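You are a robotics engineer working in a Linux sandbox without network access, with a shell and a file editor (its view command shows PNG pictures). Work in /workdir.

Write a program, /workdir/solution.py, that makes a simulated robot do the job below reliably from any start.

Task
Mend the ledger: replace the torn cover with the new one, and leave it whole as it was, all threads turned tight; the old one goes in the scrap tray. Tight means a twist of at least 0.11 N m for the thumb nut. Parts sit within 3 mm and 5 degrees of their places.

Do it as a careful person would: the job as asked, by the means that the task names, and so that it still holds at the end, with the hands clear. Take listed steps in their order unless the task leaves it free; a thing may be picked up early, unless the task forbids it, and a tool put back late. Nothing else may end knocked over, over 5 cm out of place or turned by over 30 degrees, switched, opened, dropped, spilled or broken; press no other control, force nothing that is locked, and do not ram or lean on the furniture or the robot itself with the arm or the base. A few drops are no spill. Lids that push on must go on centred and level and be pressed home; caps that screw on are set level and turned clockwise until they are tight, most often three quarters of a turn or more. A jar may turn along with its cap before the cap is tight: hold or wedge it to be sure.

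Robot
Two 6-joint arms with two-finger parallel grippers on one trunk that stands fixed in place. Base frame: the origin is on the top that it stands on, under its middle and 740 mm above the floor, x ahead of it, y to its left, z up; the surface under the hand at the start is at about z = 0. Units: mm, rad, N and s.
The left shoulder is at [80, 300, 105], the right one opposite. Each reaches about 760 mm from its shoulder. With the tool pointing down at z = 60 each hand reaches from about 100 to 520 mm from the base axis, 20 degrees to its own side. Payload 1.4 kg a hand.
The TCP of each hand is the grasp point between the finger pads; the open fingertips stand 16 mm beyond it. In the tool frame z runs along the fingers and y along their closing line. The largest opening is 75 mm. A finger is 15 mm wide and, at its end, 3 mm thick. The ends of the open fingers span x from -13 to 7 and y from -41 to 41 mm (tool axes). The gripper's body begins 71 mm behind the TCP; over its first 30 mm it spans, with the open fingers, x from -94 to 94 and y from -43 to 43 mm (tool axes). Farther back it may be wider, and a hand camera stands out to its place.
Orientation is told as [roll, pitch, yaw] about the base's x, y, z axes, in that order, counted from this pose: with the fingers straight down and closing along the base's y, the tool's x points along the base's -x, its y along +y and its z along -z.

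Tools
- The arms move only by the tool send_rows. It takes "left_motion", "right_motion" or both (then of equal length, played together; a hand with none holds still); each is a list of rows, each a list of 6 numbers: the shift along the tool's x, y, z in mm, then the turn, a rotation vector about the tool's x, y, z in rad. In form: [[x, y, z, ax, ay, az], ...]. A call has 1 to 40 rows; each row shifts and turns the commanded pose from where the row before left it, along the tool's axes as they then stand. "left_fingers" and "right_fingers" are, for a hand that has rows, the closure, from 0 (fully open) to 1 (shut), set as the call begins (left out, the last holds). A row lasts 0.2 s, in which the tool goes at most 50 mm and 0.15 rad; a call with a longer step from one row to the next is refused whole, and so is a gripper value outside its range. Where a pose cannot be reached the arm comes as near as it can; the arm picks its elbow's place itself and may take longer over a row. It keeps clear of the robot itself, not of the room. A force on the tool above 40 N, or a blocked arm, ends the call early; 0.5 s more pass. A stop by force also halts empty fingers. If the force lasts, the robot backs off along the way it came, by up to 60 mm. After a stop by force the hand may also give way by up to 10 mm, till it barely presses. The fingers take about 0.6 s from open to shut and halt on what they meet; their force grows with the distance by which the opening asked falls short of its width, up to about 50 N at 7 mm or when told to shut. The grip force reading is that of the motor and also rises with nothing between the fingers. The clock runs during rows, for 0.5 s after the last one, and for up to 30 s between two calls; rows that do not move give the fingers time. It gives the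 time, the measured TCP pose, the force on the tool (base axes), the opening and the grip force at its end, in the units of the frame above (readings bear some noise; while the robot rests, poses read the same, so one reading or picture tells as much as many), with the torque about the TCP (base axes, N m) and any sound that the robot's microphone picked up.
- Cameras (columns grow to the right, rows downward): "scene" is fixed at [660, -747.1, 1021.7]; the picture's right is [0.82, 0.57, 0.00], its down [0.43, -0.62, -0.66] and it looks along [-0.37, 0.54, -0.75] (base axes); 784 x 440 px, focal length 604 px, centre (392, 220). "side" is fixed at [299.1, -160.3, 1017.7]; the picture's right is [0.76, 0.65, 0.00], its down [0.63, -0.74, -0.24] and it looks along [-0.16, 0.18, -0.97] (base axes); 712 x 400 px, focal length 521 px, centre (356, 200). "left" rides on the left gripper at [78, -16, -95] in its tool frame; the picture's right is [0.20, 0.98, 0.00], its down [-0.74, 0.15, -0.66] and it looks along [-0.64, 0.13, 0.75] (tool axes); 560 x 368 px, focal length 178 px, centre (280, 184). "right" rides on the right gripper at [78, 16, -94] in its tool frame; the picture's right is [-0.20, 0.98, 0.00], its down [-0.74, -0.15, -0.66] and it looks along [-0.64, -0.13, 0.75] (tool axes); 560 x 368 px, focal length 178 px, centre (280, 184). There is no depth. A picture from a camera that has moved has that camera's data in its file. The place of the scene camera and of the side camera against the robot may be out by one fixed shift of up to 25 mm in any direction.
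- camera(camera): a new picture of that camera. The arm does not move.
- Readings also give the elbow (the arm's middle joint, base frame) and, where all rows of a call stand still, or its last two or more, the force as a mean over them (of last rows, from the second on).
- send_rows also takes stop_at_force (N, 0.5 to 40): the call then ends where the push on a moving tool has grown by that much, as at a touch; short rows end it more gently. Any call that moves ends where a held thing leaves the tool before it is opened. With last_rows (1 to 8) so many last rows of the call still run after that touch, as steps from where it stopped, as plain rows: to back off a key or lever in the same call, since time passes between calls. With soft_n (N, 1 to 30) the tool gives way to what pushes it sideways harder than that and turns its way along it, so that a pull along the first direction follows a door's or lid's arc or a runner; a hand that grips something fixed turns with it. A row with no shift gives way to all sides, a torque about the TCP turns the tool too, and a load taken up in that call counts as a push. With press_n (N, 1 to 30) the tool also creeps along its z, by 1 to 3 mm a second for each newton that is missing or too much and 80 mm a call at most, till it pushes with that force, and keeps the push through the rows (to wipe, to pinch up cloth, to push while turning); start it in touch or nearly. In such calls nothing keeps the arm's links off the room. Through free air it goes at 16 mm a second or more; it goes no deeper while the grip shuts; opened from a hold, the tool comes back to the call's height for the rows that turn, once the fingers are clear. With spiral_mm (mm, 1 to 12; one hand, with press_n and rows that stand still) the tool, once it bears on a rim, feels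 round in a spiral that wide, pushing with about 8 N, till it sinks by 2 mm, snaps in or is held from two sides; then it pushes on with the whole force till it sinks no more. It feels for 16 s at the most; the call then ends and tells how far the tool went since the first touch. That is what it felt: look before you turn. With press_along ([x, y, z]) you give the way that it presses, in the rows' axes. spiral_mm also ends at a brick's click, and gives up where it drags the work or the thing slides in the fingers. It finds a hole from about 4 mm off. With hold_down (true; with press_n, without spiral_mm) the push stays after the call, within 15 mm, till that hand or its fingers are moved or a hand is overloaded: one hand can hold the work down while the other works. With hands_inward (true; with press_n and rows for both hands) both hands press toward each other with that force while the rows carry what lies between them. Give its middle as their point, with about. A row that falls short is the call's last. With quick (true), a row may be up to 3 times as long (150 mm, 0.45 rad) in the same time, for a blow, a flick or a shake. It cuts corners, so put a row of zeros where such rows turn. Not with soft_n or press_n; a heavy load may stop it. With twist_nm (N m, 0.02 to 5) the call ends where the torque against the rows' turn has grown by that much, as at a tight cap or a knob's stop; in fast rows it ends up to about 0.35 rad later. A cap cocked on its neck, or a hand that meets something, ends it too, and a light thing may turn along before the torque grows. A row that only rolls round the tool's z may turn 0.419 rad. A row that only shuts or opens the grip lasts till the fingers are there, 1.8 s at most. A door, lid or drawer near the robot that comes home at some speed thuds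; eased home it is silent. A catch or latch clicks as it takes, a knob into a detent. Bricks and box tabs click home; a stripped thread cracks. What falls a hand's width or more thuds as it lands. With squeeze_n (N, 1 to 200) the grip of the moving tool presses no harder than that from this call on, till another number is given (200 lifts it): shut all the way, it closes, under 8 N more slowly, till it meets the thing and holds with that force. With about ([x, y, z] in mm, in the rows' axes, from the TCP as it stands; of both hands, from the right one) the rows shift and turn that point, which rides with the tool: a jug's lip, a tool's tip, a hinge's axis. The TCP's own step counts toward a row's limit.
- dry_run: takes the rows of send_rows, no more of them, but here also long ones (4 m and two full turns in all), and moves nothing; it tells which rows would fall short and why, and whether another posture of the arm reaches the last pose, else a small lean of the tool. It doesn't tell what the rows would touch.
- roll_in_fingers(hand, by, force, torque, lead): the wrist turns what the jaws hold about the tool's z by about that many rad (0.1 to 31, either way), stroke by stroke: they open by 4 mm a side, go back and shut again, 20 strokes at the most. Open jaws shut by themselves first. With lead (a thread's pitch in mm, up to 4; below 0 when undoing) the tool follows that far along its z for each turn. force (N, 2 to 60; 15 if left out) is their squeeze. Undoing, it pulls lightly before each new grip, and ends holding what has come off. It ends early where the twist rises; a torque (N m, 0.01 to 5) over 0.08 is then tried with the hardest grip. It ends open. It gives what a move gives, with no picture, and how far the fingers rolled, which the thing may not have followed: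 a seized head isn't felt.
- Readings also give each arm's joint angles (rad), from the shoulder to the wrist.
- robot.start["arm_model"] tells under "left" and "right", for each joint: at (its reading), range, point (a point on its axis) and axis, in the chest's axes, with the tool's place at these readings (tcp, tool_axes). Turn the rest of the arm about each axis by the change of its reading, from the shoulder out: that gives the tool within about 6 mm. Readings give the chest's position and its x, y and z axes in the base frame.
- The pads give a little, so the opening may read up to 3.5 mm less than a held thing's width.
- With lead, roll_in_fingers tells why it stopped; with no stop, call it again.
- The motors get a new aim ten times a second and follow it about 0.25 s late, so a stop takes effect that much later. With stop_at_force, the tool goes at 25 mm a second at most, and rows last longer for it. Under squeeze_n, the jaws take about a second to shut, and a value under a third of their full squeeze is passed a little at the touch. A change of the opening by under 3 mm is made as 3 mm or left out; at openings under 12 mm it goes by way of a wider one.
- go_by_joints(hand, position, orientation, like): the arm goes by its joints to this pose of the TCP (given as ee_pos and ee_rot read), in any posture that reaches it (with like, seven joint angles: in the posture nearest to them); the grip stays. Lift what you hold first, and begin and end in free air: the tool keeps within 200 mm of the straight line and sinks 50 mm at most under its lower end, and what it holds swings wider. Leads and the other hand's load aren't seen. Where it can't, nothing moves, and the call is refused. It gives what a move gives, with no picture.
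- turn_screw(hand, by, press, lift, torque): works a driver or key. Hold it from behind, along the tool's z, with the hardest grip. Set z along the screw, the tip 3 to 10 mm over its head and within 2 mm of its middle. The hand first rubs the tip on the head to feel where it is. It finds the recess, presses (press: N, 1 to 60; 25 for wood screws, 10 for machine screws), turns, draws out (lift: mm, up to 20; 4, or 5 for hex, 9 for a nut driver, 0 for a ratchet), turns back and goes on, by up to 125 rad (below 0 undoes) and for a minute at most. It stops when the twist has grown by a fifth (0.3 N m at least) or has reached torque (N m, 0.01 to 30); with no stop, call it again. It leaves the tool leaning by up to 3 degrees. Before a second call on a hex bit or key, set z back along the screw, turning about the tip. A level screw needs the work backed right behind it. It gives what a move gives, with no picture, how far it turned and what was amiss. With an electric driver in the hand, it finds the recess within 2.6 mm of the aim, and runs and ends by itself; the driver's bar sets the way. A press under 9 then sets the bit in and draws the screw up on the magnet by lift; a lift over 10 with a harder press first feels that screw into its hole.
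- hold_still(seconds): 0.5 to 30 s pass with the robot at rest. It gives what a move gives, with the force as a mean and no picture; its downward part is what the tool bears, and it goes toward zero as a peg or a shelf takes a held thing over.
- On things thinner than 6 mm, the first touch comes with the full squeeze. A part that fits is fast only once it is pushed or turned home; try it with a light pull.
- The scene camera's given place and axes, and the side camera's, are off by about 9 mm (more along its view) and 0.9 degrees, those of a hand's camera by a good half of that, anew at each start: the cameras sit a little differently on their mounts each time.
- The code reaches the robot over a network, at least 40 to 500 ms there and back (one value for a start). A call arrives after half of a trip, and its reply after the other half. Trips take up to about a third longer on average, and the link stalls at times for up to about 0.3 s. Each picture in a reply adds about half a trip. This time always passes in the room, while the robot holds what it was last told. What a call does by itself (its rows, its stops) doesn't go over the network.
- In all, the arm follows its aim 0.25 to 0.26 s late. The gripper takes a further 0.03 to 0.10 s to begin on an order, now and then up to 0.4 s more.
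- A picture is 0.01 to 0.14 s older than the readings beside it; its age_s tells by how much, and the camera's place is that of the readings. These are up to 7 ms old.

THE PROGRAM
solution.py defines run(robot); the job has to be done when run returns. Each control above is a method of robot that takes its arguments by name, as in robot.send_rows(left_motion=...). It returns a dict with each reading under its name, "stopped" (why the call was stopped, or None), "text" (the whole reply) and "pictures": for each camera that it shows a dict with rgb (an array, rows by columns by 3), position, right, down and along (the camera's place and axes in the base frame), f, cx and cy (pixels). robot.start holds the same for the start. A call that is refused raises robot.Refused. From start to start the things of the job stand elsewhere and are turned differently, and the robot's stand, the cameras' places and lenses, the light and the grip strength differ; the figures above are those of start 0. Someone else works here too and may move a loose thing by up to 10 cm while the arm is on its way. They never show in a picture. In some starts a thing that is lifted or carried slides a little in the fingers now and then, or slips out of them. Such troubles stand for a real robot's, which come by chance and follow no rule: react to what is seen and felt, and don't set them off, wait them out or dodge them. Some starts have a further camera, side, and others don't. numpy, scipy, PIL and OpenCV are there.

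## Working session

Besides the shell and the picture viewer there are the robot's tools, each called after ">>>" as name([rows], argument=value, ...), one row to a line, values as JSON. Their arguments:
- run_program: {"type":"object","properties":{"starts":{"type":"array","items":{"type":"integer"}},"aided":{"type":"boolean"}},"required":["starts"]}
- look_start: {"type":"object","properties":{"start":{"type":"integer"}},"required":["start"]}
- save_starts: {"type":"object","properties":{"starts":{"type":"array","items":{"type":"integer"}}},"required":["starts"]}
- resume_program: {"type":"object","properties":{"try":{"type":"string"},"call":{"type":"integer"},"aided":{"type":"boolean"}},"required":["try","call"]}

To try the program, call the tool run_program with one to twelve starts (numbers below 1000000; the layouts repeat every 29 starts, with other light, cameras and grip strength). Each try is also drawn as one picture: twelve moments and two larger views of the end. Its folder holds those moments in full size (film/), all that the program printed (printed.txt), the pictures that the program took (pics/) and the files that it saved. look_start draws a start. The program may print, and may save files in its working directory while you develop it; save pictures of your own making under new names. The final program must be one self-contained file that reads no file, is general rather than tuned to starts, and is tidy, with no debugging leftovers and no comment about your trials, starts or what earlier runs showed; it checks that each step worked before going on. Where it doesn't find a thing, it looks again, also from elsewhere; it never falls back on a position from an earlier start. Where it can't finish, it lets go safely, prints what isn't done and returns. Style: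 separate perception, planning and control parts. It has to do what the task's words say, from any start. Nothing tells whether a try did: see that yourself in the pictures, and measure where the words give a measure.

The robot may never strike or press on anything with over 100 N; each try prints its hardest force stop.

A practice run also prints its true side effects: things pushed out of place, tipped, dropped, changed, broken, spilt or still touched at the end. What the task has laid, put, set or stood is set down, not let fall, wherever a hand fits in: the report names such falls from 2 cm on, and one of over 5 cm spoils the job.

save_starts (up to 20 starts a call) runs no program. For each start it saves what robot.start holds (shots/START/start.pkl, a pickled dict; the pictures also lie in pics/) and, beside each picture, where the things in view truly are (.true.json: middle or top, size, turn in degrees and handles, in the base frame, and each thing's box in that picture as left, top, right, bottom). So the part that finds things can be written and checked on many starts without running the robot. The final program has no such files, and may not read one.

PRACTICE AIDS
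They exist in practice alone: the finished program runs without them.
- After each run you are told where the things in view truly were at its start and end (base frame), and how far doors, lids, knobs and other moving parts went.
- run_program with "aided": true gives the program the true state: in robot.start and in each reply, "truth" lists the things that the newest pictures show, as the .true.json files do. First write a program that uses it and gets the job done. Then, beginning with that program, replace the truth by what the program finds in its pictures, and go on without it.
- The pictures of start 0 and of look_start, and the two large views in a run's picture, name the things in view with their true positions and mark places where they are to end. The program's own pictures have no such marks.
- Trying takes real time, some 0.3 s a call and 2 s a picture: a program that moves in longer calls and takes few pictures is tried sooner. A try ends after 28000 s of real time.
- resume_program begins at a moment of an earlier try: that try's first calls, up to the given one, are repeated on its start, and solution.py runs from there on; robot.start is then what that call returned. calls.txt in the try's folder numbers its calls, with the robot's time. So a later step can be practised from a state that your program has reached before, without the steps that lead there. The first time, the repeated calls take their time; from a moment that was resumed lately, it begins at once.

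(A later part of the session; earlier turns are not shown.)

>>> run_program(starts=[145,146,147,148,149,150,151,152,153,154,155,156], aided=true)

```text
start 145: the program ran to its end; ended at 1101 s after 377 calls; force stops 0; side effects: none; picture: runs/045_start145/film.png
truly, at the start (base frame, mm): post-bound ledger middle [343.0, 62.0, 23.0], turned 98.0 degrees; new cover middle [252.0, -244.0, 6.0], turned -20.0 degrees; thumb nut middle [403.0, 141.0, 46.0], turned 98.0 degrees; thumb nut middle [264.0, 121.0, 46.0], turned 98.0 degrees; torn cover middle [343.0, 62.0, 33.0], turned 98.0 degrees; scrap top [305.0, 295.0, 4.0], turned 90.0 degrees; scrap tray middle [305.0, 295.0, 14.0], turned 90.0 degrees; pocket volume middle [305.0, -434.0, 62.0], turned 90.0 degrees; pocket volume middle [305.0, -488.0, 62.0], turned 90.0 degrees; sorting stand middle [305.0, -515.0, 19.0], turned 90.0 degrees; pocket volume middle [305.0, -542.0, 62.0], turned -90.0 degrees; pocket volume middle [305.0, -596.0, 62.0], turned 90.0 degrees
truly, at the end (base frame, mm): post-bound ledger middle [346.0, 65.0, 23.0], turned 98.0 degrees; new cover middle [346.0, 65.0, 33.0], turned 98.0 degrees; thumb nut middle [406.0, 143.0, 46.0], turned -61.0 degrees; thumb nut middle [268.0, 124.0, 46.0], turned -148.0 degrees; torn cover middle [304.0, 291.0, 10.0], turned 90.0 degrees; scrap top [305.0, 295.0, 4.0], turned 90.0 degrees; pocket volume middle [305.0, -434.0, 62.0], turned 90.0 degrees; pocket volume middle [305.0, -488.0, 62.0], turned 90.0 degrees; scrap tray middle [305.0, 295.0, 14.0], turned 90.0 degrees; pocket volume middle [305.0, -542.0, 62.0], turned -90.0 degrees; sorting stand middle [305.0, -515.0, 19.0], turned 90.0 degrees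; pocket volume middle [305.0, -596.0, 62.0], turned 90.0 degrees; teak book case middle [285.0, -760.0, 40.0], turned 90.0 degrees
The ledger is mended.
calls 378 sim 1101 real 1186 troubles 0

start 146: the program ran to its end; ended at 1208 s after 385 calls; force stops 0; side effects: none; picture: runs/045_start146/film.png
truly, at the start (base frame, mm): post-bound ledger middle [212.0, -33.0, 23.0], turned 79.0 degrees; new cover middle [282.0, -294.0, 6.0], turned 77.0 degrees; thumb nut middle [294.0, 21.0, 46.0], turned 79.0 degrees; thumb nut middle [157.0, 49.0, 46.0], turned 79.0 degrees; torn cover middle [212.0, -33.0, 33.0], turned 79.0 degrees; scrap top [305.0, 245.0, 4.0], turned 90.0 degrees; scrap tray middle [305.0, 245.0, 14.0], turned 90.0 degrees; pocket volume middle [305.0, -484.0, 62.0], turned 90.0 degrees; pocket volume middle [305.0, -538.0, 62.0], turned 90.0 degrees; sorting stand middle [305.0, -565.0, 19.0], turned 90.0 degrees; pocket volume middle [305.0, -592.0, 62.0], turned -90.0 degrees; pocket volume middle [305.0, -646.0, 62.0], turned 90.0 degrees
truly, at the end (base frame, mm): post-bound ledger middle [211.0, -30.0, 23.0], turned 79.0 degrees; new cover middle [212.0, -30.0, 33.0], turned 79.0 degrees; thumb nut middle [293.0, 25.0, 46.0], turned -160.0 degrees; thumb nut middle [155.0, 51.0, 46.0], turned -123.0 degrees; torn cover middle [305.0, 242.0, 10.0], turned 90.0 degrees; scrap top [305.0, 245.0, 4.0], turned 90.0 degrees; pocket volume middle [305.0, -484.0, 62.0], turned 90.0 degrees; scrap tray middle [305.0, 245.0, 14.0], turned 90.0 degrees; pocket volume middle [305.0, -538.0, 62.0], turned 90.0 degrees; pocket volume middle [305.0, -592.0, 62.0], turned -90.0 degrees; sorting stand middle [305.0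, -565.0, 19.0], turned 90.0 degrees; pocket volume middle [305.0, -646.0, 62.0], turned 90.0 degrees
The ledger is mended.
calls 386 sim 1208 real 1228 troubles 0

start 147: the program ran to its end; ended at 1049 s after 379 calls; force stops 0; side effects: none; picture: runs/045_start147/film.png
truly, at the start (base frame, mm): post-bound ledger middle [286.0, 126.0, 23.0], turned 98.0 degrees; new cover middle [238.0, -128.0, 6.0], turned -119.0 degrees; thumb nut middle [346.0, 204.0, 46.0], turned 98.0 degrees; thumb nut middle [207.0, 186.0, 46.0], turned 98.0 degrees; torn cover middle [286.0, 126.0, 33.0], turned 98.0 degrees; scrap top [305.0, 395.0, 4.0], turned 90.0 degrees; pocket volume middle [305.0, -334.0, 62.0], turned 90.0 degrees; pocket volume middle [305.0, -388.0, 62.0], turned 90.0 degrees; scrap tray middle [305.0, 395.0, 14.0], turned 90.0 degrees; pocket volume middle [305.0, -442.0, 62.0], turned -90.0 degrees; sorting stand middle [305.0, -415.0, 19.0], turned 90.0 degrees; pocket volume middle [305.0, -496.0, 62.0], turned 90.0 degrees; teak book case middle [285.0, -660.0, 40.0], turned 90.0 degrees
truly, at the end (base frame, mm): post-bound ledger middle [281.0, 131.0, 23.0], turned 98.0 degrees; new cover middle [281.0, 131.0, 33.0], turned 98.0 degrees; thumb nut middle [341.0, 209.0, 46.0], turned -145.0 degrees; thumb nut middle [202.0, 190.0, 46.0], turned -152.0 degrees; torn cover middle [304.0, 391.0, 10.0], turned 90.0 degrees; scrap top [305.0, 395.0, 4.0], turned 90.0 degrees; pocket volume middle [305.0, -334.0, 62.0], turned 90.0 degrees; pocket volume middle [305.0, -388.0, 62.0], turned 90.0 degrees; pocket volume middle [305.0, -442.0, 62.0], turned -90.0 degrees; sorting stand middle [305.0, -415.0, 19.0],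 turned 90.0 degrees; scrap tray middle [305.0, 395.0, 14.0], turned 90.0 degrees; pocket volume middle [305.0, -496.0, 62.0], turned 90.0 degrees; teak book case middle [285.0, -660.0, 40.0], turned 90.0 degrees; picture card middle [-4.0, -660.0, 133.0], turned 90.0 degrees
The ledger is mended.
calls 380 sim 1050 real 1121 troubles 0

start 148: the program ran to its end; ended at 995 s after 344 calls; force stops 0; side effects: none; picture: runs/045_start148/film.png
truly, at the start (base frame, mm): post-bound ledger middle [284.0, -14.0, 23.0], turned 85.0 degrees; new cover middle [279.0, -272.0, 6.0], turned 161.0 degrees; thumb nut middle [360.0, 50.0, 46.0], turned 85.0 degrees; thumb nut middle [220.0, 61.0, 46.0], turned 85.0 degrees; torn cover middle [284.0, -14.0, 33.0], turned 85.0 degrees; scrap top [255.0, 245.0, 4.0], turned 90.0 degrees; scrap tray middle [255.0, 245.0, 14.0], turned 90.0 degrees; pocket volume middle [255.0, -484.0, 62.0], turned 90.0 degrees; pocket volume middle [255.0, -538.0, 62.0], turned 90.0 degrees; sorting stand middle [255.0, -565.0, 19.0], turned 90.0 degrees; pocket volume middle [255.0, -592.0, 62.0], turned -90.0 degrees; pocket volume middle [255.0, -646.0, 62.0], turned 90.0 degrees
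truly, at the end (base frame, mm): post-bound ledger middle [284.0, -11.0, 23.0], turned 86.0 degrees; new cover middle [284.0, -11.0, 33.0], turned 86.0 degrees; thumb nut middle [358.0, 53.0, 46.0], turned -176.0 degrees; thumb nut middle [219.0, 63.0, 46.0], turned -158.0 degrees; torn cover middle [253.0, 242.0, 10.0], turned 90.0 degrees; scrap top [255.0, 245.0, 4.0], turned 90.0 degrees; pocket volume middle [255.0, -484.0, 62.0], turned 90.0 degrees; scrap tray middle [255.0, 245.0, 14.0], turned 90.0 degrees; pocket volume middle [255.0, -538.0, 62.0], turned 90.0 degrees; pocket volume middle [255.0, -592.0, 62.0], turned -90.0 degrees; sorting stand middle [255.0, -565.0, 19.0], turned 90.0 degrees; pocket volume middle [255.0, -646.0, 62.0], turned 90.0 degrees
The ledger is mended.
calls 345 sim 995 real 1041 troubles 0

start 149: the program ran to its end; ended at 1327 s after 445 calls; force stops 0; side effects: none; picture: runs/045_start149/film.png
truly, at the start (base frame, mm): post-bound ledger middle [303.0, 22.0, 23.0], turned 96.0 degrees; new cover middle [288.0, -268.0, 6.0], turned -21.0 degrees; thumb nut middle [365.0, 99.0, 46.0], turned 96.0 degrees; thumb nut middle [226.0, 83.0, 46.0], turned 96.0 degrees; torn cover middle [303.0, 22.0, 33.0], turned 96.0 degrees; scrap top [255.0, 245.0, 4.0], turned 90.0 degrees; scrap tray middle [255.0, 245.0, 14.0], turned 90.0 degrees; pocket volume middle [255.0, -484.0, 62.0], turned 90.0 degrees; pocket volume middle [255.0, -538.0, 62.0], turned 90.0 degrees; sorting stand middle [255.0, -565.0, 19.0], turned 90.0 degrees; pocket volume middle [255.0, -592.0, 62.0], turned -90.0 degrees; pocket volume middle [255.0, -646.0, 62.0], turned 90.0 degrees
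truly, at the end (base frame, mm): post-bound ledger middle [296.0, 29.0, 23.0], turned 97.0 degrees; new cover middle [296.0, 29.0, 33.0], turned 98.0 degrees; thumb nut middle [356.0, 107.0, 46.0], turned -148.0 degrees; thumb nut middle [218.0, 89.0, 46.0], turned -178.0 degrees; torn cover middle [252.0, 241.0, 10.0], turned 90.0 degrees; scrap top [255.0, 245.0, 4.0], turned 90.0 degrees; pocket volume middle [255.0, -484.0, 62.0], turned 90.0 degrees; scrap tray middle [255.0, 245.0, 14.0], turned 90.0 degrees; pocket volume middle [255.0, -538.0, 62.0], turned 90.0 degrees; pocket volume middle [255.0, -592.0, 62.0], turned -90.0 degrees; sorting stand middle [255.0, -565.0, 19.0], turned 90.0 degrees; pocket volume middle [255.0, -646.0, 62.0], turned 90.0 degrees
the new cover is not where it was
the thumb nut slipped from the left hand
The ledger is mended.
calls 446 sim 1326 real 1300 troubles 2

start 150: the program ran to its end; ended at 1016 s after 370 calls; force stops 0; side effects: none; picture: runs/045_start150/film.png
truly, at the start (base frame, mm): post-bound ledger middle [241.0, -78.0, 23.0], turned 79.0 degrees; new cover middle [336.0, -324.0, 6.0], turned 1.0 degrees; thumb nut middle [322.0, -23.0, 46.0], turned 79.0 degrees; thumb nut middle [185.0, 3.0, 46.0], turned 79.0 degrees; torn cover middle [241.0, -78.0, 33.0], turned 79.0 degrees; scrap top [305.0, 195.0, 4.0], turned 90.0 degrees; scrap tray middle [305.0, 195.0, 14.0], turned 90.0 degrees; pocket volume middle [305.0, -534.0, 62.0], turned 90.0 degrees; pocket volume middle [305.0, -588.0, 62.0], turned 90.0 degrees; sorting stand middle [305.0, -615.0, 19.0], turned 90.0 degrees; pocket volume middle [305.0, -642.0, 62.0], turned -90.0 degrees; pocket volume middle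 [305.0, -696.0, 62.0], turned 90.0 degrees
truly, at the end (base frame, mm): post-bound ledger middle [238.0, -73.0, 23.0], turned 80.0 degrees; new cover middle [238.0, -73.0, 33.0], turned 80.0 degrees; thumb nut middle [318.0, -16.0, 46.0], turned 133.0 degrees; thumb nut middle [181.0, 8.0, 46.0], turned 88.0 degrees; torn cover middle [304.0, 192.0, 10.0], turned 90.0 degrees; scrap top [305.0, 195.0, 4.0], turned 90.0 degrees; pocket volume middle [305.0, -534.0, 62.0], turned 90.0 degrees; scrap tray middle [305.0, 195.0, 14.0], turned 90.0 degrees; pocket volume middle [305.0, -588.0, 62.0], turned 90.0 degrees; sorting stand middle [305.0, -615.0, 19.0], turned 90.0 degrees; pocket volume middle [305.0, -642.0, 62.0], turned -90.0 degrees; pocket volume middle [305.0, -696.0, 62.0], turned 90.0 degrees
the thumb nut is not where it was
The ledger is mended.
calls 371 sim 1016 real 1045 troubles 1

start 151: the program ran to its end; ended at 1171 s after 385 calls; force stops 0; side effects: none; picture: runs/045_start151/film.png
truly, at the start (base frame, mm): post-bound ledger middle [224.0, 65.0, 23.0], turned 99.0 degrees; new cover middle [287.0, -247.0, 6.0], turned 131.0 degrees; thumb nut middle [282.0, 145.0, 46.0], turned 99.0 degrees; thumb nut middle [144.0, 123.0, 46.0], turned 99.0 degrees; torn cover middle [224.0, 65.0, 33.0], turned 99.0 degrees; scrap top [305.0, 295.0, 4.0], turned 90.0 degrees; scrap tray middle [305.0, 295.0, 14.0], turned 90.0 degrees; pocket volume middle [305.0, -434.0, 62.0], turned 90.0 degrees; pocket volume middle [305.0, -488.0, 62.0], turned 90.0 degrees; sorting stand middle [305.0, -515.0, 19.0], turned 90.0 degrees; pocket volume middle [305.0, -542.0, 62.0], turned -90.0 degrees; pocket volume middle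 [305.0, -596.0, 62.0], turned 90.0 degrees
truly, at the end (base frame, mm): post-bound ledger middle [222.0, 65.0, 23.0], turned 100.0 degrees; new cover middle [222.0, 64.0, 33.0], turned 100.0 degrees; thumb nut middle [279.0, 145.0, 46.0], turned -107.0 degrees; thumb nut middle [141.0, 122.0, 46.0], turned -142.0 degrees; torn cover middle [303.0, 290.0, 10.0], turned 90.0 degrees; scrap top [305.0, 295.0, 4.0], turned 90.0 degrees; pocket volume middle [305.0, -434.0, 62.0], turned 90.0 degrees; scrap tray middle [305.0, 295.0, 14.0], turned 90.0 degrees; pocket volume middle [305.0, -488.0, 62.0], turned 90.0 degrees; pocket volume middle [305.0, -542.0, 62.0], turned -90.0 degrees; sorting stand middle [305.0, -515.0, 19.0], turned 90.0 degrees; pocket volume middle [305.0, -596.0, 62.0], turned 90.0 degrees; teak book case middle [285.0, -760.0, 40.0], turned 90.0 degrees
The ledger is mended.
calls 386 sim 1171 real 1219 troubles 0

start 152: the program ran to its end; ended at 1258 s after 419 calls; force stops 0; side effects: none; picture: runs/045_start152/film.png
truly, at the start (base frame, mm): post-bound ledger middle [352.0, 44.0, 23.0], turned 110.0 degrees; new cover middle [297.0, -221.0, 6.0], turned -124.0 degrees; thumb nut middle [394.0, 133.0, 46.0], turned 110.0 degrees; thumb nut middle [262.0, 86.0, 46.0], turned 110.0 degrees; torn cover middle [352.0, 44.0, 33.0], turned 110.0 degrees; scrap top [305.0, 295.0, 4.0], turned 90.0 degrees; scrap tray middle [305.0, 295.0, 14.0], turned 90.0 degrees; pocket volume middle [305.0, -434.0, 62.0], turned 90.0 degrees; pocket volume middle [305.0, -488.0, 62.0], turned 90.0 degrees; sorting stand middle [305.0, -515.0, 19.0], turned 90.0 degrees; pocket volume middle [305.0, -542.0, 62.0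], turned -90.0 degrees; pocket volume middle [305.0, -596.0, 62.0], turned 90.0 degrees
truly, at the end (base frame, mm): post-bound ledger middle [353.0, 45.0, 23.0], turned 110.0 degrees; new cover middle [353.0, 45.0, 33.0], turned 110.0 degrees; thumb nut middle [395.0, 134.0, 46.0], turned -38.0 degrees; thumb nut middle [263.0, 87.0, 46.0], turned -123.0 degrees; torn cover middle [306.0, 291.0, 10.0], turned 90.0 degrees; scrap top [305.0, 295.0, 4.0], turned 90.0 degrees; pocket volume middle [305.0, -434.0, 62.0], turned 90.0 degrees; pocket volume middle [305.0, -488.0, 62.0], turned 90.0 degrees; scrap tray middle [305.0, 295.0, 14.0], turned 90.0 degrees; pocket volume middle [305.0, -542.0, 62.0], turned -90.0 degrees; sorting stand middle [305.0, -515.0, 19.0], turned 90.0 degrees; pocket volume middle [305.0, -596.0, 62.0], turned 90.0 degrees; teak book case middle [285.0, -760.0, 40.0], turned 90.0 degrees
the nut does not take on its thread
The ledger is mended.
calls 420 sim 1258 real 1241 troubles 1

start 153: the program ran to its end; ended at 1041 s after 352 calls; force stops 0; side effects: none; picture: runs/045_start153/film.png
truly, at the start (base frame, mm): post-bound ledger middle [209.0, -4.0, 23.0], turned 92.0 degrees; new cover middle [278.0, -323.0, 6.0], turned -172.0 degrees; thumb nut middle [277.0, 68.0, 46.0], turned 92.0 degrees; thumb nut middle [137.0, 64.0, 46.0], turned 92.0 degrees; torn cover middle [209.0, -4.0, 33.0], turned 92.0 degrees; scrap top [305.0, 245.0, 4.0], turned 90.0 degrees; scrap tray middle [305.0, 245.0, 14.0], turned 90.0 degrees; pocket volume middle [305.0, -484.0, 62.0], turned 90.0 degrees; pocket volume middle [305.0, -538.0, 62.0], turned 90.0 degrees; sorting stand middle [305.0, -565.0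, 19.0], turned 90.0 degrees; pocket volume middle [305.0, -592.0, 62.0], turned -90.0 degrees; pocket volume middle [305.0, -646.0, 62.0], turned 90.0 degrees
truly, at the end (base frame, mm): post-bound ledger middle [207.0, 1.0, 23.0], turned 92.0 degrees; new cover middle [206.0, 1.0, 33.0], turned 92.0 degrees; thumb nut middle [274.0, 73.0, 46.0], turned -169.0 degrees; thumb nut middle [134.0, 68.0, 46.0], turned -146.0 degrees; torn cover middle [303.0, 241.0, 10.0], turned 90.0 degrees; scrap top [305.0, 245.0, 4.0], turned 90.0 degrees; pocket volume middle [305.0, -484.0, 62.0], turned 90.0 degrees; scrap tray middle [305.0, 245.0, 14.0], turned 90.0 degrees; pocket volume middle [305.0, -538.0, 62.0], turned 90.0 degrees; pocket volume middle [305.0, -592.0, 62.0], turned -90.0 degrees; sorting stand middle [305.0, -565.0, 19.0], turned 90.0 degrees; pocket volume middle [305.0, -646.0, 62.0], turned 90.0 degrees
The ledger is mended.
calls 353 sim 1041 real 1102 troubles 0

start 154: the program ran to its end; ended at 1031 s after 357 calls; force stops 0; side effects: none; picture: runs/045_start154/film.png
truly, at the start (base frame, mm): post-bound ledger middle [298.0, -12.0, 23.0], turned 75.0 degrees; new cover middle [273.0, -309.0, 6.0], turned 45.0 degrees; thumb nut middle [384.0, 38.0, 46.0], turned 75.0 degrees; thumb nut middle [249.0, 74.0, 46.0], turned 75.0 degrees; torn cover middle [298.0, -12.0, 33.0], turned 75.0 degrees; scrap top [255.0, 245.0, 4.0], turned 90.0 degrees; scrap tray middle [255.0, 245.0, 14.0], turned 90.0 degrees; pocket volume middle [255.0, -484.0, 62.0], turned 90.0 degrees; pocket volume middle [255.0, -538.0, 62.0], turned 90.0 degrees; sorting stand middle [255.0, -565.0, 19.0], turned 90.0 degrees; pocket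 volume middle [255.0, -592.0, 62.0], turned -90.0 degrees; pocket volume middle [255.0, -646.0, 62.0], turned 90.0 degrees
truly, at the end (base frame, mm): post-bound ledger middle [294.0, -10.0, 23.0], turned 77.0 degrees; new cover middle [294.0, -10.0, 33.0], turned 77.0 degrees; thumb nut middle [378.0, 42.0, 46.0], turned -171.0 degrees; thumb nut middle [242.0, 74.0, 46.0], turned 137.0 degrees; torn cover middle [256.0, 243.0, 10.0], turned 90.0 degrees; scrap top [255.0, 245.0, 4.0], turned 90.0 degrees; pocket volume middle [255.0, -484.0, 62.0], turned 90.0 degrees; scrap tray middle [255.0, 245.0, 14.0], turned 90.0 degrees; pocket volume middle [255.0, -538.0, 62.0], turned 90.0 degrees; pocket volume middle [255.0, -592.0, 62.0], turned -90.0 degrees; sorting stand middle [255.0, -565.0, 19.0], turned 90.0 degrees; pocket volume middle [255.0, -646.0, 62.0], turned 90.0 degrees
The ledger is mended.
calls 358 sim 1031 real 1097 troubles 0

start 155: the program ran to its end; ended at 1285 s after 393 calls; force stops 0; side effects: none; picture: runs/045_start155/film.png
truly, at the start (base frame, mm): post-bound ledger middle [190.0, 75.0, 23.0], turned 86.0 degrees; new cover middle [244.0, -195.0, 6.0], turned 97.0 degrees; thumb nut middle [265.0, 139.0, 46.0], turned 86.0 degrees; thumb nut middle [125.0, 150.0, 46.0], turned 86.0 degrees; torn cover middle [190.0, 75.0, 33.0], turned 86.0 degrees; scrap top [255.0, 345.0, 4.0], turned 90.0 degrees; pocket volume middle [255.0, -384.0, 62.0], turned 90.0 degrees; scrap tray middle [255.0, 345.0, 14.0], turned 90.0 degrees; pocket volume middle [255.0, -438.0, 62.0], turned 90.0 degrees; sorting stand middle [255.0, -465.0, 19.0], turned 90.0 degrees; pocket volume middle [255.0, -492.0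, 62.0], turned -90.0 degrees; pocket volume middle [255.0, -546.0, 62.0], turned 90.0 degrees
truly, at the end (base frame, mm): post-bound ledger middle [192.0, 71.0, 23.0], turned 86.0 degrees; new cover middle [192.0, 71.0, 33.0], turned 86.0 degrees; thumb nut middle [267.0, 135.0, 46.0], turned -153.0 degrees; thumb nut middle [127.0, 146.0, 46.0], turned -170.0 degrees; torn cover middle [254.0, 342.0, 10.0], turned 90.0 degrees; scrap top [255.0, 345.0, 4.0], turned 90.0 degrees; pocket volume middle [255.0, -384.0, 62.0], turned 90.0 degrees; pocket volume middle [255.0, -438.0, 62.0], turned 90.0 degrees; scrap tray middle [255.0, 345.0, 14.0], turned 90.0 degrees; pocket volume middle [255.0, -492.0, 62.0], turned -90.0 degrees; sorting stand middle [255.0, -465.0, 19.0], turned 90.0 degrees; pocket volume middle [255.0, -546.0, 62.0], turned 90.0 degrees; teak book case middle [235.0, -710.0, 40.0], turned 90.0 degrees
The ledger is mended.
calls 394 sim 1285 real 1322 troubles 0

start 156: the program ran to its end; ended at 1277 s after 448 calls; force stops 0; side effects: none; picture: runs/045_start156/film.png
truly, at the start (base frame, mm): post-bound ledger middle [230.0, 51.0, 23.0], turned 112.0 degrees; new cover middle [279.0, -271.0, 6.0], turned 173.0 degrees; thumb nut middle [270.0, 141.0, 46.0], turned 112.0 degrees; thumb nut middle [140.0, 90.0, 46.0], turned 112.0 degrees; torn cover middle [230.0, 51.0, 33.0], turned 112.0 degrees; scrap top [305.0, 295.0, 4.0], turned 90.0 degrees; scrap tray middle [305.0, 295.0, 14.0], turned 90.0 degrees; pocket volume middle [305.0, -434.0, 62.0], turned 90.0 degrees; pocket volume middle [305.0, -488.0, 62.0], turned 90.0 degrees; sorting stand middle [305.0, -515.0, 19.0], turned 90.0 degrees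; pocket volume middle [305.0, -542.0, 62.0], turned -90.0 degrees
truly, at the end (base frame, mm): post-bound ledger middle [234.0, 53.0, 23.0], turned 111.0 degrees; new cover middle [234.0, 53.0, 33.0], turned 111.0 degrees; thumb nut middle [274.0, 143.0, 46.0], turned 87.0 degrees; thumb nut middle [144.0, 92.0, 46.0], turned -163.0 degrees; torn cover middle [302.0, 290.0, 10.0], turned 90.0 degrees; scrap top [305.0, 295.0, 4.0], turned 90.0 degrees; pocket volume middle [305.0, -434.0, 62.0], turned 90.0 degrees; pocket volume middle [305.0, -488.0, 62.0], turned 90.0 degrees; scrap tray middle [305.0, 295.0, 14.0], turned 90.0 degrees; pocket volume middle [305.0, -542.0, 62.0], turned -90.0 degrees; sorting stand middle [305.0, -515.0, 19.0], turned 90.0 degrees; pocket volume middle [305.0, -596.0, 62.0], turned 90.0 degrees; teak book case middle [285.0, -760.0, 40.0], turned 90.0 degrees
the thumb nut slipped from the left hand
the torn cover slipped from the left hand
the new cover slipped from the right hand
The ledger is mended.
calls 449 sim 1277 real 1302 troubles 3
```

```bash
cd /workdir && for d in runs/045_*; do echo "$d $(grep ' twist ' $d/trace.txt | awk '{printf "%.3f ", $3}') | $(grep -c '!!' $d/trace.txt) | $(grep ' text ' $d/trace.txt | sed 's/^ *[0-9]* *text//' | cut -c1-60 | sort | uniq -c | sort -rn | head -4 | tr '\n' ';')"; done
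```

```text
runs/045_start145 0.230 0.210  | 0 | 
runs/045_start146 0.200 0.220  | 0 | 
runs/045_start147 0.230 0.300  | 0 | 
runs/045_start148 0.210 0.230  | 0 | 
runs/045_start149 0.210 0.250  | 2 | 
runs/045_start150 0.220 0.200  | 1 | 
runs/045_start151 0.230 0.200  | 0 | 
runs/045_start152 0.200 0.200  | 1 | 
runs/045_start153 0.230 0.210  | 0 | 
runs/045_start154 0.240 0.240  | 0 | 
runs/045_start155 0.230 0.200  | 0 | 
runs/045_start156 0.210 0.240  | 3 | 
```

>>> run_program(starts=[157,158,159,160,161,162,163,164,165,166,167,168], aided=true)

```text
start 157: the program ran to its end; ended at 1210 s after 417 calls; force stops 0; side effects: none; picture: runs/046_start157/film.png
truly, at the start (base frame, mm): post-bound ledger middle [257.0, 14.0, 23.0], turned 56.0 degrees; new cover middle [282.0, -265.0, 6.0], turned 74.0 degrees; thumb nut middle [354.0, 32.0, 46.0], turned 56.0 degrees; thumb nut middle [238.0, 110.0, 46.0], turned 56.0 degrees; torn cover middle [257.0, 14.0, 33.0], turned 56.0 degrees; scrap top [305.0, 295.0, 4.0], turned 90.0 degrees; scrap tray middle [305.0, 295.0, 14.0], turned 90.0 degrees; pocket volume middle [305.0, -434.0, 62.0], turned 90.0 degrees; pocket volume middle [305.0, -488.0, 62.0], turned 90.0 degrees; sorting stand middle [305.0, -515.0, 19.0], turned 90.0 degrees; pocket volume middle [305.0, -542.0, 62.0], turned -90.0 degrees; pocket volume middle [305.0, -596.0, 62.0], turned 90.0 degrees
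truly, at the end (base frame, mm): post-bound ledger middle [249.0, 16.0, 23.0], turned 59.0 degrees; new cover middle [249.0, 16.0, 33.0], turned 59.0 degrees; thumb nut middle [345.0, 39.0, 46.0], turned 172.0 degrees; thumb nut middle [226.0, 112.0, 46.0], turned 176.0 degrees; torn cover middle [308.0, 292.0, 10.0], turned 90.0 degrees; scrap top [305.0, 295.0, 4.0], turned 90.0 degrees; pocket volume middle [305.0, -434.0, 62.0], turned 90.0 degrees; pocket volume middle [305.0, -488.0, 62.0], turned 90.0 degrees; scrap tray middle [305.0, 295.0, 14.0], turned 90.0 degrees; pocket volume middle [305.0, -542.0, 62.0], turned -90.0 degrees; sorting stand middle [305.0, -515.0, 19.0], turned 90.0 degrees; pocket volume middle [305.0, -596.0, 62.0], turned 90.0 degrees; teak book case middle [285.0, -760.0, 40.0], turned 90.0 degrees
The ledger is mended.
calls 418 sim 1210 real 1045 troubles 0

start 158: the program ran to its end; ended at 1108 s after 398 calls; force stops 0; side effects: none; picture: runs/046_start158/film.png
truly, at the start (base frame, mm): post-bound ledger middle [261.0, -31.0, 23.0], turned 79.0 degrees; new cover middle [270.0, -308.0, 6.0], turned 108.0 degrees; thumb nut middle [343.0, 24.0, 46.0], turned 79.0 degrees; thumb nut middle [206.0, 50.0, 46.0], turned 79.0 degrees; torn cover middle [261.0, -31.0, 33.0], turned 79.0 degrees; scrap top [255.0, 245.0, 4.0], turned 90.0 degrees; scrap tray middle [255.0, 245.0, 14.0], turned 90.0 degrees; pocket volume middle [255.0, -484.0, 62.0], turned 90.0 degrees; pocket volume middle [255.0, -538.0, 62.0], turned 90.0 degrees; sorting stand middle [255.0, -565.0, 19.0], turned 90.0 degrees; pocket volume middle [255.0, -592.0, 62.0], turned -90.0 degrees; pocket volume middle [255.0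, -646.0, 62.0], turned 90.0 degrees
truly, at the end (base frame, mm): post-bound ledger middle [265.0, -30.0, 23.0], turned 78.0 degrees; new cover middle [266.0, -30.0, 33.0], turned 79.0 degrees; thumb nut middle [347.0, 24.0, 46.0], turned 180.0 degrees; thumb nut middle [210.0, 53.0, 46.0], turned -166.0 degrees; torn cover middle [254.0, 241.0, 10.0], turned 90.0 degrees; scrap top [255.0, 245.0, 4.0], turned 90.0 degrees; pocket volume middle [255.0, -484.0, 62.0], turned 90.0 degrees; scrap tray middle [255.0, 245.0, 14.0], turned 90.0 degrees; pocket volume middle [255.0, -538.0, 62.0], turned 90.0 degrees; pocket volume middle [255.0, -592.0, 62.0], turned -90.0 degrees; sorting stand middle [255.0, -565.0, 19.0], turned 90.0 degrees; pocket volume middle [255.0, -646.0, 62.0], turned 90.0 degrees
the nut does not take on its thread
The ledger is mended.
calls 399 sim 1108 real 934 troubles 1

start 159: the program ran to its end; ended at 753 s after 295 calls; force stops 0; side effects: none; picture: runs/046_start159/film.png
truly, at the start (base frame, mm): post-bound ledger middle [206.0, 76.0, 23.0], turned 89.0 degrees; new cover middle [328.0, -194.0, 6.0], turned 30.0 degrees; thumb nut middle [278.0, 144.0, 46.0], turned 89.0 degrees; thumb nut middle [138.0, 147.0, 46.0], turned 89.0 degrees; torn cover middle [206.0, 76.0, 33.0], turned 89.0 degrees; scrap top [305.0, 295.0, 4.0], turned 90.0 degrees; scrap tray middle [305.0, 295.0, 14.0], turned 90.0 degrees; pocket volume middle [305.0, -434.0, 62.0], turned 90.0 degrees; pocket volume middle [305.0, -488.0, 62.0], turned 90.0 degrees; sorting stand middle [305.0, -515.0, 19.0], turned 90.0 degrees; pocket volume middle [305.0, -542.0, 62.0], turned -90.0 degrees; pocket volume middle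 [305.0, -596.0, 62.0], turned 90.0 degrees
truly, at the end (base frame, mm): post-bound ledger middle [205.0, 83.0, 23.0], turned 88.0 degrees; new cover middle [328.0, -194.0, 6.0], turned 30.0 degrees; thumb nut middle [457.0, 143.0, 7.0], turned 164.0 degrees; thumb nut middle [387.0, 133.0, 7.0], turned 132.0 degrees; torn cover middle [244.0, 162.0, 52.0], turned 90.0 degrees; scrap top [305.0, 295.0, 4.0], turned 90.0 degrees; pocket volume middle [305.0, -434.0, 62.0], turned 90.0 degrees; scrap tray middle [305.0, 295.0, 14.0], turned 90.0 degrees; pocket volume middle [305.0, -488.0, 62.0], turned 90.0 degrees; pocket volume middle [305.0, -542.0, 62.0], turned -90.0 degrees; sorting stand middle [305.0, -515.0, 19.0], turned 90.0 degrees; pocket volume middle [305.0, -596.0, 62.0], turned 90.0 degrees; teak book case middle [285.0, -760.0, 40.0], turned 90.0 degrees
the torn cover slipped from the left hand
the torn cover is not where it was
no hand can bring the torn cover to its place
no hand can bring the torn cover to its place
no hand can bring the torn cover to its place
no hand can bring the torn cover to its place
no hand can bring the torn cover to its place
no hand can bring the torn cover to its place
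no hand can bring the torn cover to its place
Not done: the torn cover is not in the scrap tray; the new cover is not on the ledger; the thumb nuts are not both tight on the new cover
calls 296 sim 753 real 581 troubles 9

start 160: the program ran to its end; ended at 1187 s after 379 calls; force stops 0; side effects: none; picture: runs/046_start160/film.png
truly, at the start (base frame, mm): post-bound ledger middle [344.0, 53.0, 23.0], turned 105.0 degrees; new cover middle [274.0, -251.0, 6.0], turned 87.0 degrees; thumb nut middle [393.0, 138.0, 46.0], turned 105.0 degrees; thumb nut middle [258.0, 101.0, 46.0], turned 105.0 degrees; torn cover middle [344.0, 53.0, 33.0], turned 105.0 degrees; scrap top [305.0, 295.0, 4.0], turned 90.0 degrees; scrap tray middle [305.0, 295.0, 14.0], turned 90.0 degrees; pocket volume middle [305.0, -434.0, 62.0], turned 90.0 degrees; pocket volume middle [305.0, -488.0, 62.0], turned 90.0 degrees; sorting stand middle [305.0, -515.0, 19.0], turned 90.0 degrees; pocket volume middle [305.0, -542.0, 62.0], turned -90.0 degrees
truly, at the end (base frame, mm): post-bound ledger middle [350.0, 52.0, 23.0], turned 105.0 degrees; new cover middle [350.0, 52.0, 33.0], turned 105.0 degrees; thumb nut middle [400.0, 137.0, 46.0], turned 8.0 degrees; thumb nut middle [265.0, 101.0, 46.0], turned 43.0 degrees; torn cover middle [305.0, 291.0, 10.0], turned 90.0 degrees; scrap top [305.0, 295.0, 4.0], turned 90.0 degrees; pocket volume middle [305.0, -434.0, 62.0], turned 90.0 degrees; pocket volume middle [305.0, -488.0, 62.0], turned 90.0 degrees; scrap tray middle [305.0, 295.0, 14.0], turned 90.0 degrees; pocket volume middle [305.0, -542.0, 62.0], turned -90.0 degrees; sorting stand middle [305.0, -515.0, 19.0], turned 90.0 degrees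; pocket volume middle [305.0, -596.0, 62.0], turned 90.0 degrees; teak book case middle [285.0, -760.0, 40.0], turned 90.0 degrees
The ledger is mended.
calls 380 sim 1187 real 1026 troubles 0

start 161: the program ran to its end; ended at 1004 s after 366 calls; force stops 0; side effects: none; picture: runs/046_start161/film.png
truly, at the start (base frame, mm): post-bound ledger middle [242.0, -7.0, 23.0], turned 114.0 degrees; new cover middle [302.0, -238.0, 6.0], turned 90.0 degrees; thumb nut middle [277.0, 85.0, 46.0], turned 114.0 degrees; thumb nut middle [150.0, 28.0, 46.0], turned 114.0 degrees; torn cover middle [242.0, -7.0, 33.0], turned 114.0 degrees; scrap top [305.0, 295.0, 4.0], turned 90.0 degrees; scrap tray middle [305.0, 295.0, 14.0], turned 90.0 degrees; pocket volume middle [305.0, -434.0, 62.0], turned 90.0 degrees; pocket volume middle [305.0, -488.0, 62.0], turned 90.0 degrees; sorting stand middle [305.0, -515.0, 19.0], turned 90.0 degrees; pocket volume middle [305.0, -542.0, 62.0], turned -90.0 degrees; pocket volume middle [305.0, -596.0, 62.0], turned 90.0 degrees
truly, at the end (base frame, mm): post-bound ledger middle [241.0, -5.0, 23.0], turned 114.0 degrees; new cover middle [240.0, -5.0, 33.0], turned 113.0 degrees; thumb nut middle [277.0, 87.0, 46.0], turned -148.0 degrees; thumb nut middle [149.0, 30.0, 46.0], turned -140.0 degrees; torn cover middle [303.0, 290.0, 10.0], turned 90.0 degrees; scrap top [305.0, 295.0, 4.0], turned 90.0 degrees; pocket volume middle [305.0, -434.0, 62.0], turned 90.0 degrees; pocket volume middle [305.0, -488.0, 62.0], turned 90.0 degrees; scrap tray middle [305.0, 295.0, 14.0], turned 90.0 degrees; pocket volume middle [305.0, -542.0, 62.0], turned -90.0 degrees; sorting stand middle [305.0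, -515.0, 19.0], turned 90.0 degrees; pocket volume middle [305.0, -596.0, 62.0], turned 90.0 degrees; teak book case middle [285.0, -760.0, 40.0], turned 90.0 degrees
the new cover is not where it was
The ledger is mended.
calls 367 sim 1004 real 880 troubles 1

start 162: the program ran to its end; ended at 1244 s after 384 calls; force stops 0; side effects: none; picture: runs/046_start162/film.png
truly, at the start (base frame, mm): post-bound ledger middle [219.0, -31.0, 23.0], turned 100.0 degrees; new cover middle [312.0, -334.0, 6.0], turned 24.0 degrees; thumb nut middle [276.0, 50.0, 46.0], turned 100.0 degrees; thumb nut middle [138.0, 25.0, 46.0], turned 100.0 degrees; torn cover middle [219.0, -31.0, 33.0], turned 100.0 degrees; scrap top [305.0, 195.0, 4.0], turned 90.0 degrees; scrap tray middle [305.0, 195.0, 14.0], turned 90.0 degrees; pocket volume middle [305.0, -534.0, 62.0], turned 90.0 degrees; pocket volume middle [305.0, -588.0, 62.0], turned 90.0 degrees; sorting stand middle [305.0, -615.0, 19.0], turned 90.0 degrees; pocket volume middle [305.0, -642.0, 62.0], turned -90.0 degrees; pocket volume middle [305.0, -696.0, 62.0], turned 90.0 degrees
truly, at the end (base frame, mm): post-bound ledger middle [220.0, -30.0, 23.0], turned 100.0 degrees; new cover middle [221.0, -30.0, 33.0], turned 100.0 degrees; thumb nut middle [277.0, 50.0, 46.0], turned -117.0 degrees; thumb nut middle [139.0, 26.0, 46.0], turned -117.0 degrees; torn cover middle [304.0, 191.0, 10.0], turned 90.0 degrees; scrap top [305.0, 195.0, 4.0], turned 90.0 degrees; pocket volume middle [305.0, -534.0, 62.0], turned 90.0 degrees; scrap tray middle [305.0, 195.0, 14.0], turned 90.0 degrees; pocket volume middle [305.0, -588.0, 62.0], turned 90.0 degrees; sorting stand middle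 [305.0, -615.0, 19.0], turned 90.0 degrees; pocket volume middle [305.0, -642.0, 62.0], turned -90.0 degrees; pocket volume middle [305.0, -696.0, 62.0], turned 90.0 degrees
The ledger is mended.
calls 385 sim 1243 real 1059 troubles 0

start 163: the program ran to its end; ended at 1115 s after 406 calls; force stops 0; side effects: none; picture: runs/046_start163/film.png
truly, at the start (base frame, mm): post-bound ledger middle [223.0, 96.0, 23.0], turned 71.0 degrees; new cover middle [224.0, -163.0, 6.0], turned 86.0 degrees; thumb nut middle [312.0, 139.0, 46.0], turned 71.0 degrees; thumb nut middle [179.0, 184.0, 46.0], turned 71.0 degrees; torn cover middle [223.0, 96.0, 33.0], turned 71.0 degrees; scrap top [255.0, 345.0, 4.0], turned 90.0 degrees; pocket volume middle [255.0, -384.0, 62.0], turned 90.0 degrees; scrap tray middle [255.0, 345.0, 14.0], turned 90.0 degrees; pocket volume middle [255.0, -438.0, 62.0], turned 90.0 degrees; sorting stand middle [255.0, -465.0, 19.0], turned 90.0 degrees; pocket volume middle [255.0, -492.0, 62.0], turned -90.0 degrees
truly, at the end (base frame, mm): post-bound ledger middle [228.0, 97.0, 23.0], turned 70.0 degrees; new cover middle [228.0, 96.0, 33.0], turned 70.0 degrees; thumb nut middle [318.0, 137.0, 46.0], turned -172.0 degrees; thumb nut middle [186.0, 186.0, 46.0], turned -53.0 degrees; torn cover middle [254.0, 342.0, 10.0], turned 90.0 degrees; scrap top [255.0, 345.0, 4.0], turned 90.0 degrees; pocket volume middle [255.0, -384.0, 62.0], turned 90.0 degrees; pocket volume middle [255.0, -438.0, 62.0], turned 90.0 degrees; scrap tray middle [255.0, 345.0, 14.0], turned 90.0 degrees; pocket volume middle [255.0, -492.0, 62.0], turned -90.0 degrees; sorting stand middle [255.0, -465.0, 19.0], turned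 90.0 degrees; pocket volume middle [255.0, -546.0, 62.0], turned 90.0 degrees; teak book case middle [235.0, -710.0, 40.0], turned 90.0 degrees
The ledger is mended.
calls 407 sim 1115 real 990 troubles 0

start 164: the program ran to its end; ended at 1144 s after 431 calls; force stops 0; side effects: none; picture: runs/046_start164/film.png
truly, at the start (base frame, mm): post-bound ledger middle [357.0, 42.0, 23.0], turned 95.0 degrees; new cover middle [283.0, -216.0, 6.0], turned 42.0 degrees; thumb nut middle [421.0, 117.0, 46.0], turned 95.0 degrees; thumb nut middle [282.0, 106.0, 46.0], turned 95.0 degrees; torn cover middle [357.0, 42.0, 33.0], turned 95.0 degrees; scrap top [305.0, 295.0, 4.0], turned 90.0 degrees; scrap tray middle [305.0, 295.0, 14.0], turned 90.0 degrees; pocket volume middle [305.0, -434.0, 62.0], turned 90.0 degrees; pocket volume middle [305.0, -488.0, 62.0], turned 90.0 degrees; sorting stand middle [305.0, -515.0, 19.0], turned 90.0 degrees; pocket volume middle [305.0, -542.0, 62.0], turned -90.0 degrees
truly, at the end (base frame, mm): post-bound ledger middle [354.0, 42.0, 23.0], turned 96.0 degrees; new cover middle [355.0, 41.0, 33.0], turned 96.0 degrees; thumb nut middle [417.0, 118.0, 46.0], turned 138.0 degrees; thumb nut middle [278.0, 104.0, 46.0], turned -153.0 degrees; torn cover middle [305.0, 292.0, 10.0], turned 90.0 degrees; scrap top [305.0, 295.0, 4.0], turned 90.0 degrees; pocket volume middle [305.0, -434.0, 62.0], turned 90.0 degrees; pocket volume middle [305.0, -488.0, 62.0], turned 90.0 degrees; scrap tray middle [305.0, 295.0, 14.0], turned 90.0 degrees; pocket volume middle [305.0, -542.0, 62.0], turned -90.0 degrees; sorting stand middle [305.0, -515.0, 19.0], turned 90.0 degrees; pocket volume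 middle [305.0, -596.0, 62.0], turned 90.0 degrees; teak book case middle [285.0, -760.0, 40.0], turned 90.0 degrees
the nut does not take on its thread
The ledger is mended.
calls 432 sim 1144 real 1000 troubles 1

start 165: the program ran to its end; ended at 1005 s after 357 calls; force stops 0; side effects: none; picture: runs/046_start165/film.png
truly, at the start (base frame, mm): post-bound ledger middle [279.0, 6.0, 23.0], turned 91.0 degrees; new cover middle [280.0, -255.0, 6.0], turned 116.0 degrees; thumb nut middle [349.0, 76.0, 46.0], turned 91.0 degrees; thumb nut middle [209.0, 75.0, 46.0], turned 91.0 degrees; torn cover middle [279.0, 6.0, 33.0], turned 91.0 degrees; scrap top [305.0, 295.0, 4.0], turned 90.0 degrees; scrap tray middle [305.0, 295.0, 14.0], turned 90.0 degrees; pocket volume middle [305.0, -434.0, 62.0], turned 90.0 degrees; pocket volume middle [305.0, -488.0, 62.0], turned 90.0 degrees; sorting stand middle [305.0, -515.0, 19.0], turned 90.0 degrees; pocket volume middle [305.0, -542.0, 62.0], turned -90.0 degrees; pocket volume middle [305.0, -596.0, 62.0], turned 90.0 degrees
truly, at the end (base frame, mm): post-bound ledger middle [281.0, 4.0, 23.0], turned 90.0 degrees; new cover middle [281.0, 4.0, 33.0], turned 90.0 degrees; thumb nut middle [351.0, 74.0, 46.0], turned 87.0 degrees; thumb nut middle [211.0, 73.0, 46.0], turned -154.0 degrees; torn cover middle [302.0, 290.0, 10.0], turned 90.0 degrees; scrap top [305.0, 295.0, 4.0], turned 90.0 degrees; pocket volume middle [305.0, -434.0, 62.0], turned 90.0 degrees; pocket volume middle [305.0, -488.0, 62.0], turned 90.0 degrees; scrap tray middle [305.0, 295.0, 14.0], turned 90.0 degrees; pocket volume middle [305.0, -542.0, 62.0], turned -90.0 degrees; sorting stand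 middle [305.0, -515.0, 19.0], turned 90.0 degrees; pocket volume middle [305.0, -596.0, 62.0], turned 90.0 degrees; teak book case middle [285.0, -760.0, 40.0], turned 90.0 degrees
The ledger is mended.
calls 358 sim 1005 real 899 troubles 0

start 166: the program ran to its end; ended at 1204 s after 410 calls; force stops 0; side effects: none; picture: runs/046_start166/film.png
truly, at the start (base frame, mm): post-bound ledger middle [313.0, 140.0, 23.0], turned 96.0 degrees; new cover middle [228.0, -138.0, 6.0], turned -17.0 degrees; thumb nut middle [375.0, 217.0, 46.0], turned 96.0 degrees; thumb nut middle [236.0, 202.0, 46.0], turned 96.0 degrees; torn cover middle [313.0, 140.0, 33.0], turned 96.0 degrees; scrap top [305.0, 395.0, 4.0], turned 90.0 degrees; pocket volume middle [305.0, -334.0, 62.0], turned 90.0 degrees; pocket volume middle [305.0, -388.0, 62.0], turned 90.0 degrees; scrap tray middle [305.0, 395.0, 14.0], turned 90.0 degrees; pocket volume middle [305.0, -442.0, 62.0], turned -90.0 degrees; sorting stand middle [305.0, -415.0, 19.0], turned 90.0 degrees; pocket volume middle [305.0, -496.0, 62.0], turned 90.0 degrees; teak book case middle [285.0, -660.0, 40.0], turned 90.0 degrees
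truly, at the end (base frame, mm): post-bound ledger middle [317.0, 141.0, 23.0], turned 95.0 degrees; new cover middle [318.0, 141.0, 33.0], turned 95.0 degrees; thumb nut middle [381.0, 217.0, 46.0], turned -149.0 degrees; thumb nut middle [241.0, 204.0, 46.0], turned -37.0 degrees; torn cover middle [306.0, 393.0, 10.0], turned 90.0 degrees; scrap top [305.0, 395.0, 4.0], turned 90.0 degrees; pocket volume middle [305.0, -334.0, 62.0], turned 90.0 degrees; pocket volume middle [305.0, -388.0, 62.0], turned 90.0 degrees; pocket volume middle [305.0, -442.0, 62.0], turned -90.0 degrees; sorting stand middle [305.0, -415.0, 19.0], turned 90.0 degrees; scrap tray middle [305.0, 395.0, 14.0], turned 90.0 degrees; pocket volume middle [305.0, -496.0, 62.0], turned 90.0 degrees; teak book case middle [285.0, -660.0, 40.0], turned 90.0 degrees; picture card middle [-4.0, -660.0, 133.0], turned 90.0 degrees
the new cover slipped from the left hand
The ledger is mended.
calls 411 sim 1204 real 1032 troubles 1

start 167: the program ran to its end; ended at 1146 s after 356 calls; force stops 0; side effects: none; picture: runs/046_start167/film.png
truly, at the start (base frame, mm): post-bound ledger middle [259.0, 0.0, 23.0], turned 106.0 degrees; new cover middle [281.0, -277.0, 6.0], turned 174.0 degrees; thumb nut middle [308.0, 86.0, 46.0], turned 106.0 degrees; thumb nut middle [173.0, 48.0, 46.0], turned 106.0 degrees; torn cover middle [259.0, 0.0, 33.0], turned 106.0 degrees; scrap top [255.0, 245.0, 4.0], turned 90.0 degrees; scrap tray middle [255.0, 245.0, 14.0], turned 90.0 degrees; pocket volume middle [255.0, -484.0, 62.0], turned 90.0 degrees; pocket volume middle [255.0, -538.0, 62.0], turned 90.0 degrees; sorting stand middle [255.0, -565.0, 19.0], turned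 90.0 degrees; pocket volume middle [255.0, -592.0, 62.0], turned -90.0 degrees; pocket volume middle [255.0, -646.0, 62.0], turned 90.0 degrees
truly, at the end (base frame, mm): post-bound ledger middle [260.0, 0.0, 23.0], turned 106.0 degrees; new cover middle [260.0, -1.0, 33.0], turned 106.0 degrees; thumb nut middle [308.0, 86.0, 46.0], turned -139.0 degrees; thumb nut middle [174.0, 47.0, 46.0], turned -138.0 degrees; torn cover middle [255.0, 249.0, 10.0], turned -90.0 degrees; scrap top [255.0, 245.0, 4.0], turned 90.0 degrees; pocket volume middle [255.0, -484.0, 62.0], turned 90.0 degrees; scrap tray middle [255.0, 245.0, 14.0], turned 90.0 degrees; pocket volume middle [255.0, -538.0, 62.0], turned 90.0 degrees; pocket volume middle [255.0, -592.0, 62.0], turned -90.0 degrees; sorting stand middle [255.0, -565.0, 19.0], turned 90.0 degrees; pocket volume middle [255.0, -646.0, 62.0], turned 90.0 degrees
The ledger is mended.
calls 357 sim 1146 real 959 troubles 0

start 168: the program ran to its end; ended at 1037 s after 368 calls; force stops 0; side effects: none; picture: runs/046_start168/film.png
truly, at the start (base frame, mm): post-bound ledger middle [193.0, -13.0, 23.0], turned 71.0 degrees; new cover middle [264.0, -289.0, 6.0], turned -86.0 degrees; thumb nut middle [282.0, 31.0, 46.0], turned 71.0 degrees; thumb nut middle [149.0, 76.0, 46.0], turned 71.0 degrees; torn cover middle [193.0, -12.0, 33.0], turned 71.0 degrees; scrap top [255.0, 245.0, 4.0], turned 90.0 degrees; scrap tray middle [255.0, 245.0, 14.0], turned 90.0 degrees; pocket volume middle [255.0, -484.0, 62.0], turned 90.0 degrees; pocket volume middle [255.0, -538.0, 62.0], turned 90.0 degrees; sorting stand middle [255.0, -565.0, 19.0], turned 90.0 degrees; pocket volume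 middle [255.0, -592.0, 62.0], turned -90.0 degrees; pocket volume middle [255.0, -646.0, 62.0], turned 90.0 degrees
truly, at the end (base frame, mm): post-bound ledger middle [190.0, -9.0, 23.0], turned 72.0 degrees; new cover middle [189.0, -8.0, 33.0], turned 71.0 degrees; thumb nut middle [278.0, 35.0, 46.0], turned 85.0 degrees; thumb nut middle [145.0, 79.0, 46.0], turned -171.0 degrees; torn cover middle [254.0, 241.0, 10.0], turned 90.0 degrees; scrap top [255.0, 245.0, 4.0], turned 90.0 degrees; pocket volume middle [255.0, -484.0, 62.0], turned 90.0 degrees; scrap tray middle [255.0, 245.0, 14.0], turned 90.0 degrees; pocket volume middle [255.0, -538.0, 62.0], turned 90.0 degrees; pocket volume middle [255.0, -592.0, 62.0], turned -90.0 degrees; sorting stand middle [255.0, -565.0, 19.0], turned 90.0 degrees; pocket volume middle [255.0, -646.0, 62.0], turned 90.0 degrees
the thumb nut is not where it was
The ledger is mended.
calls 369 sim 1037 real 892 troubles 1
```

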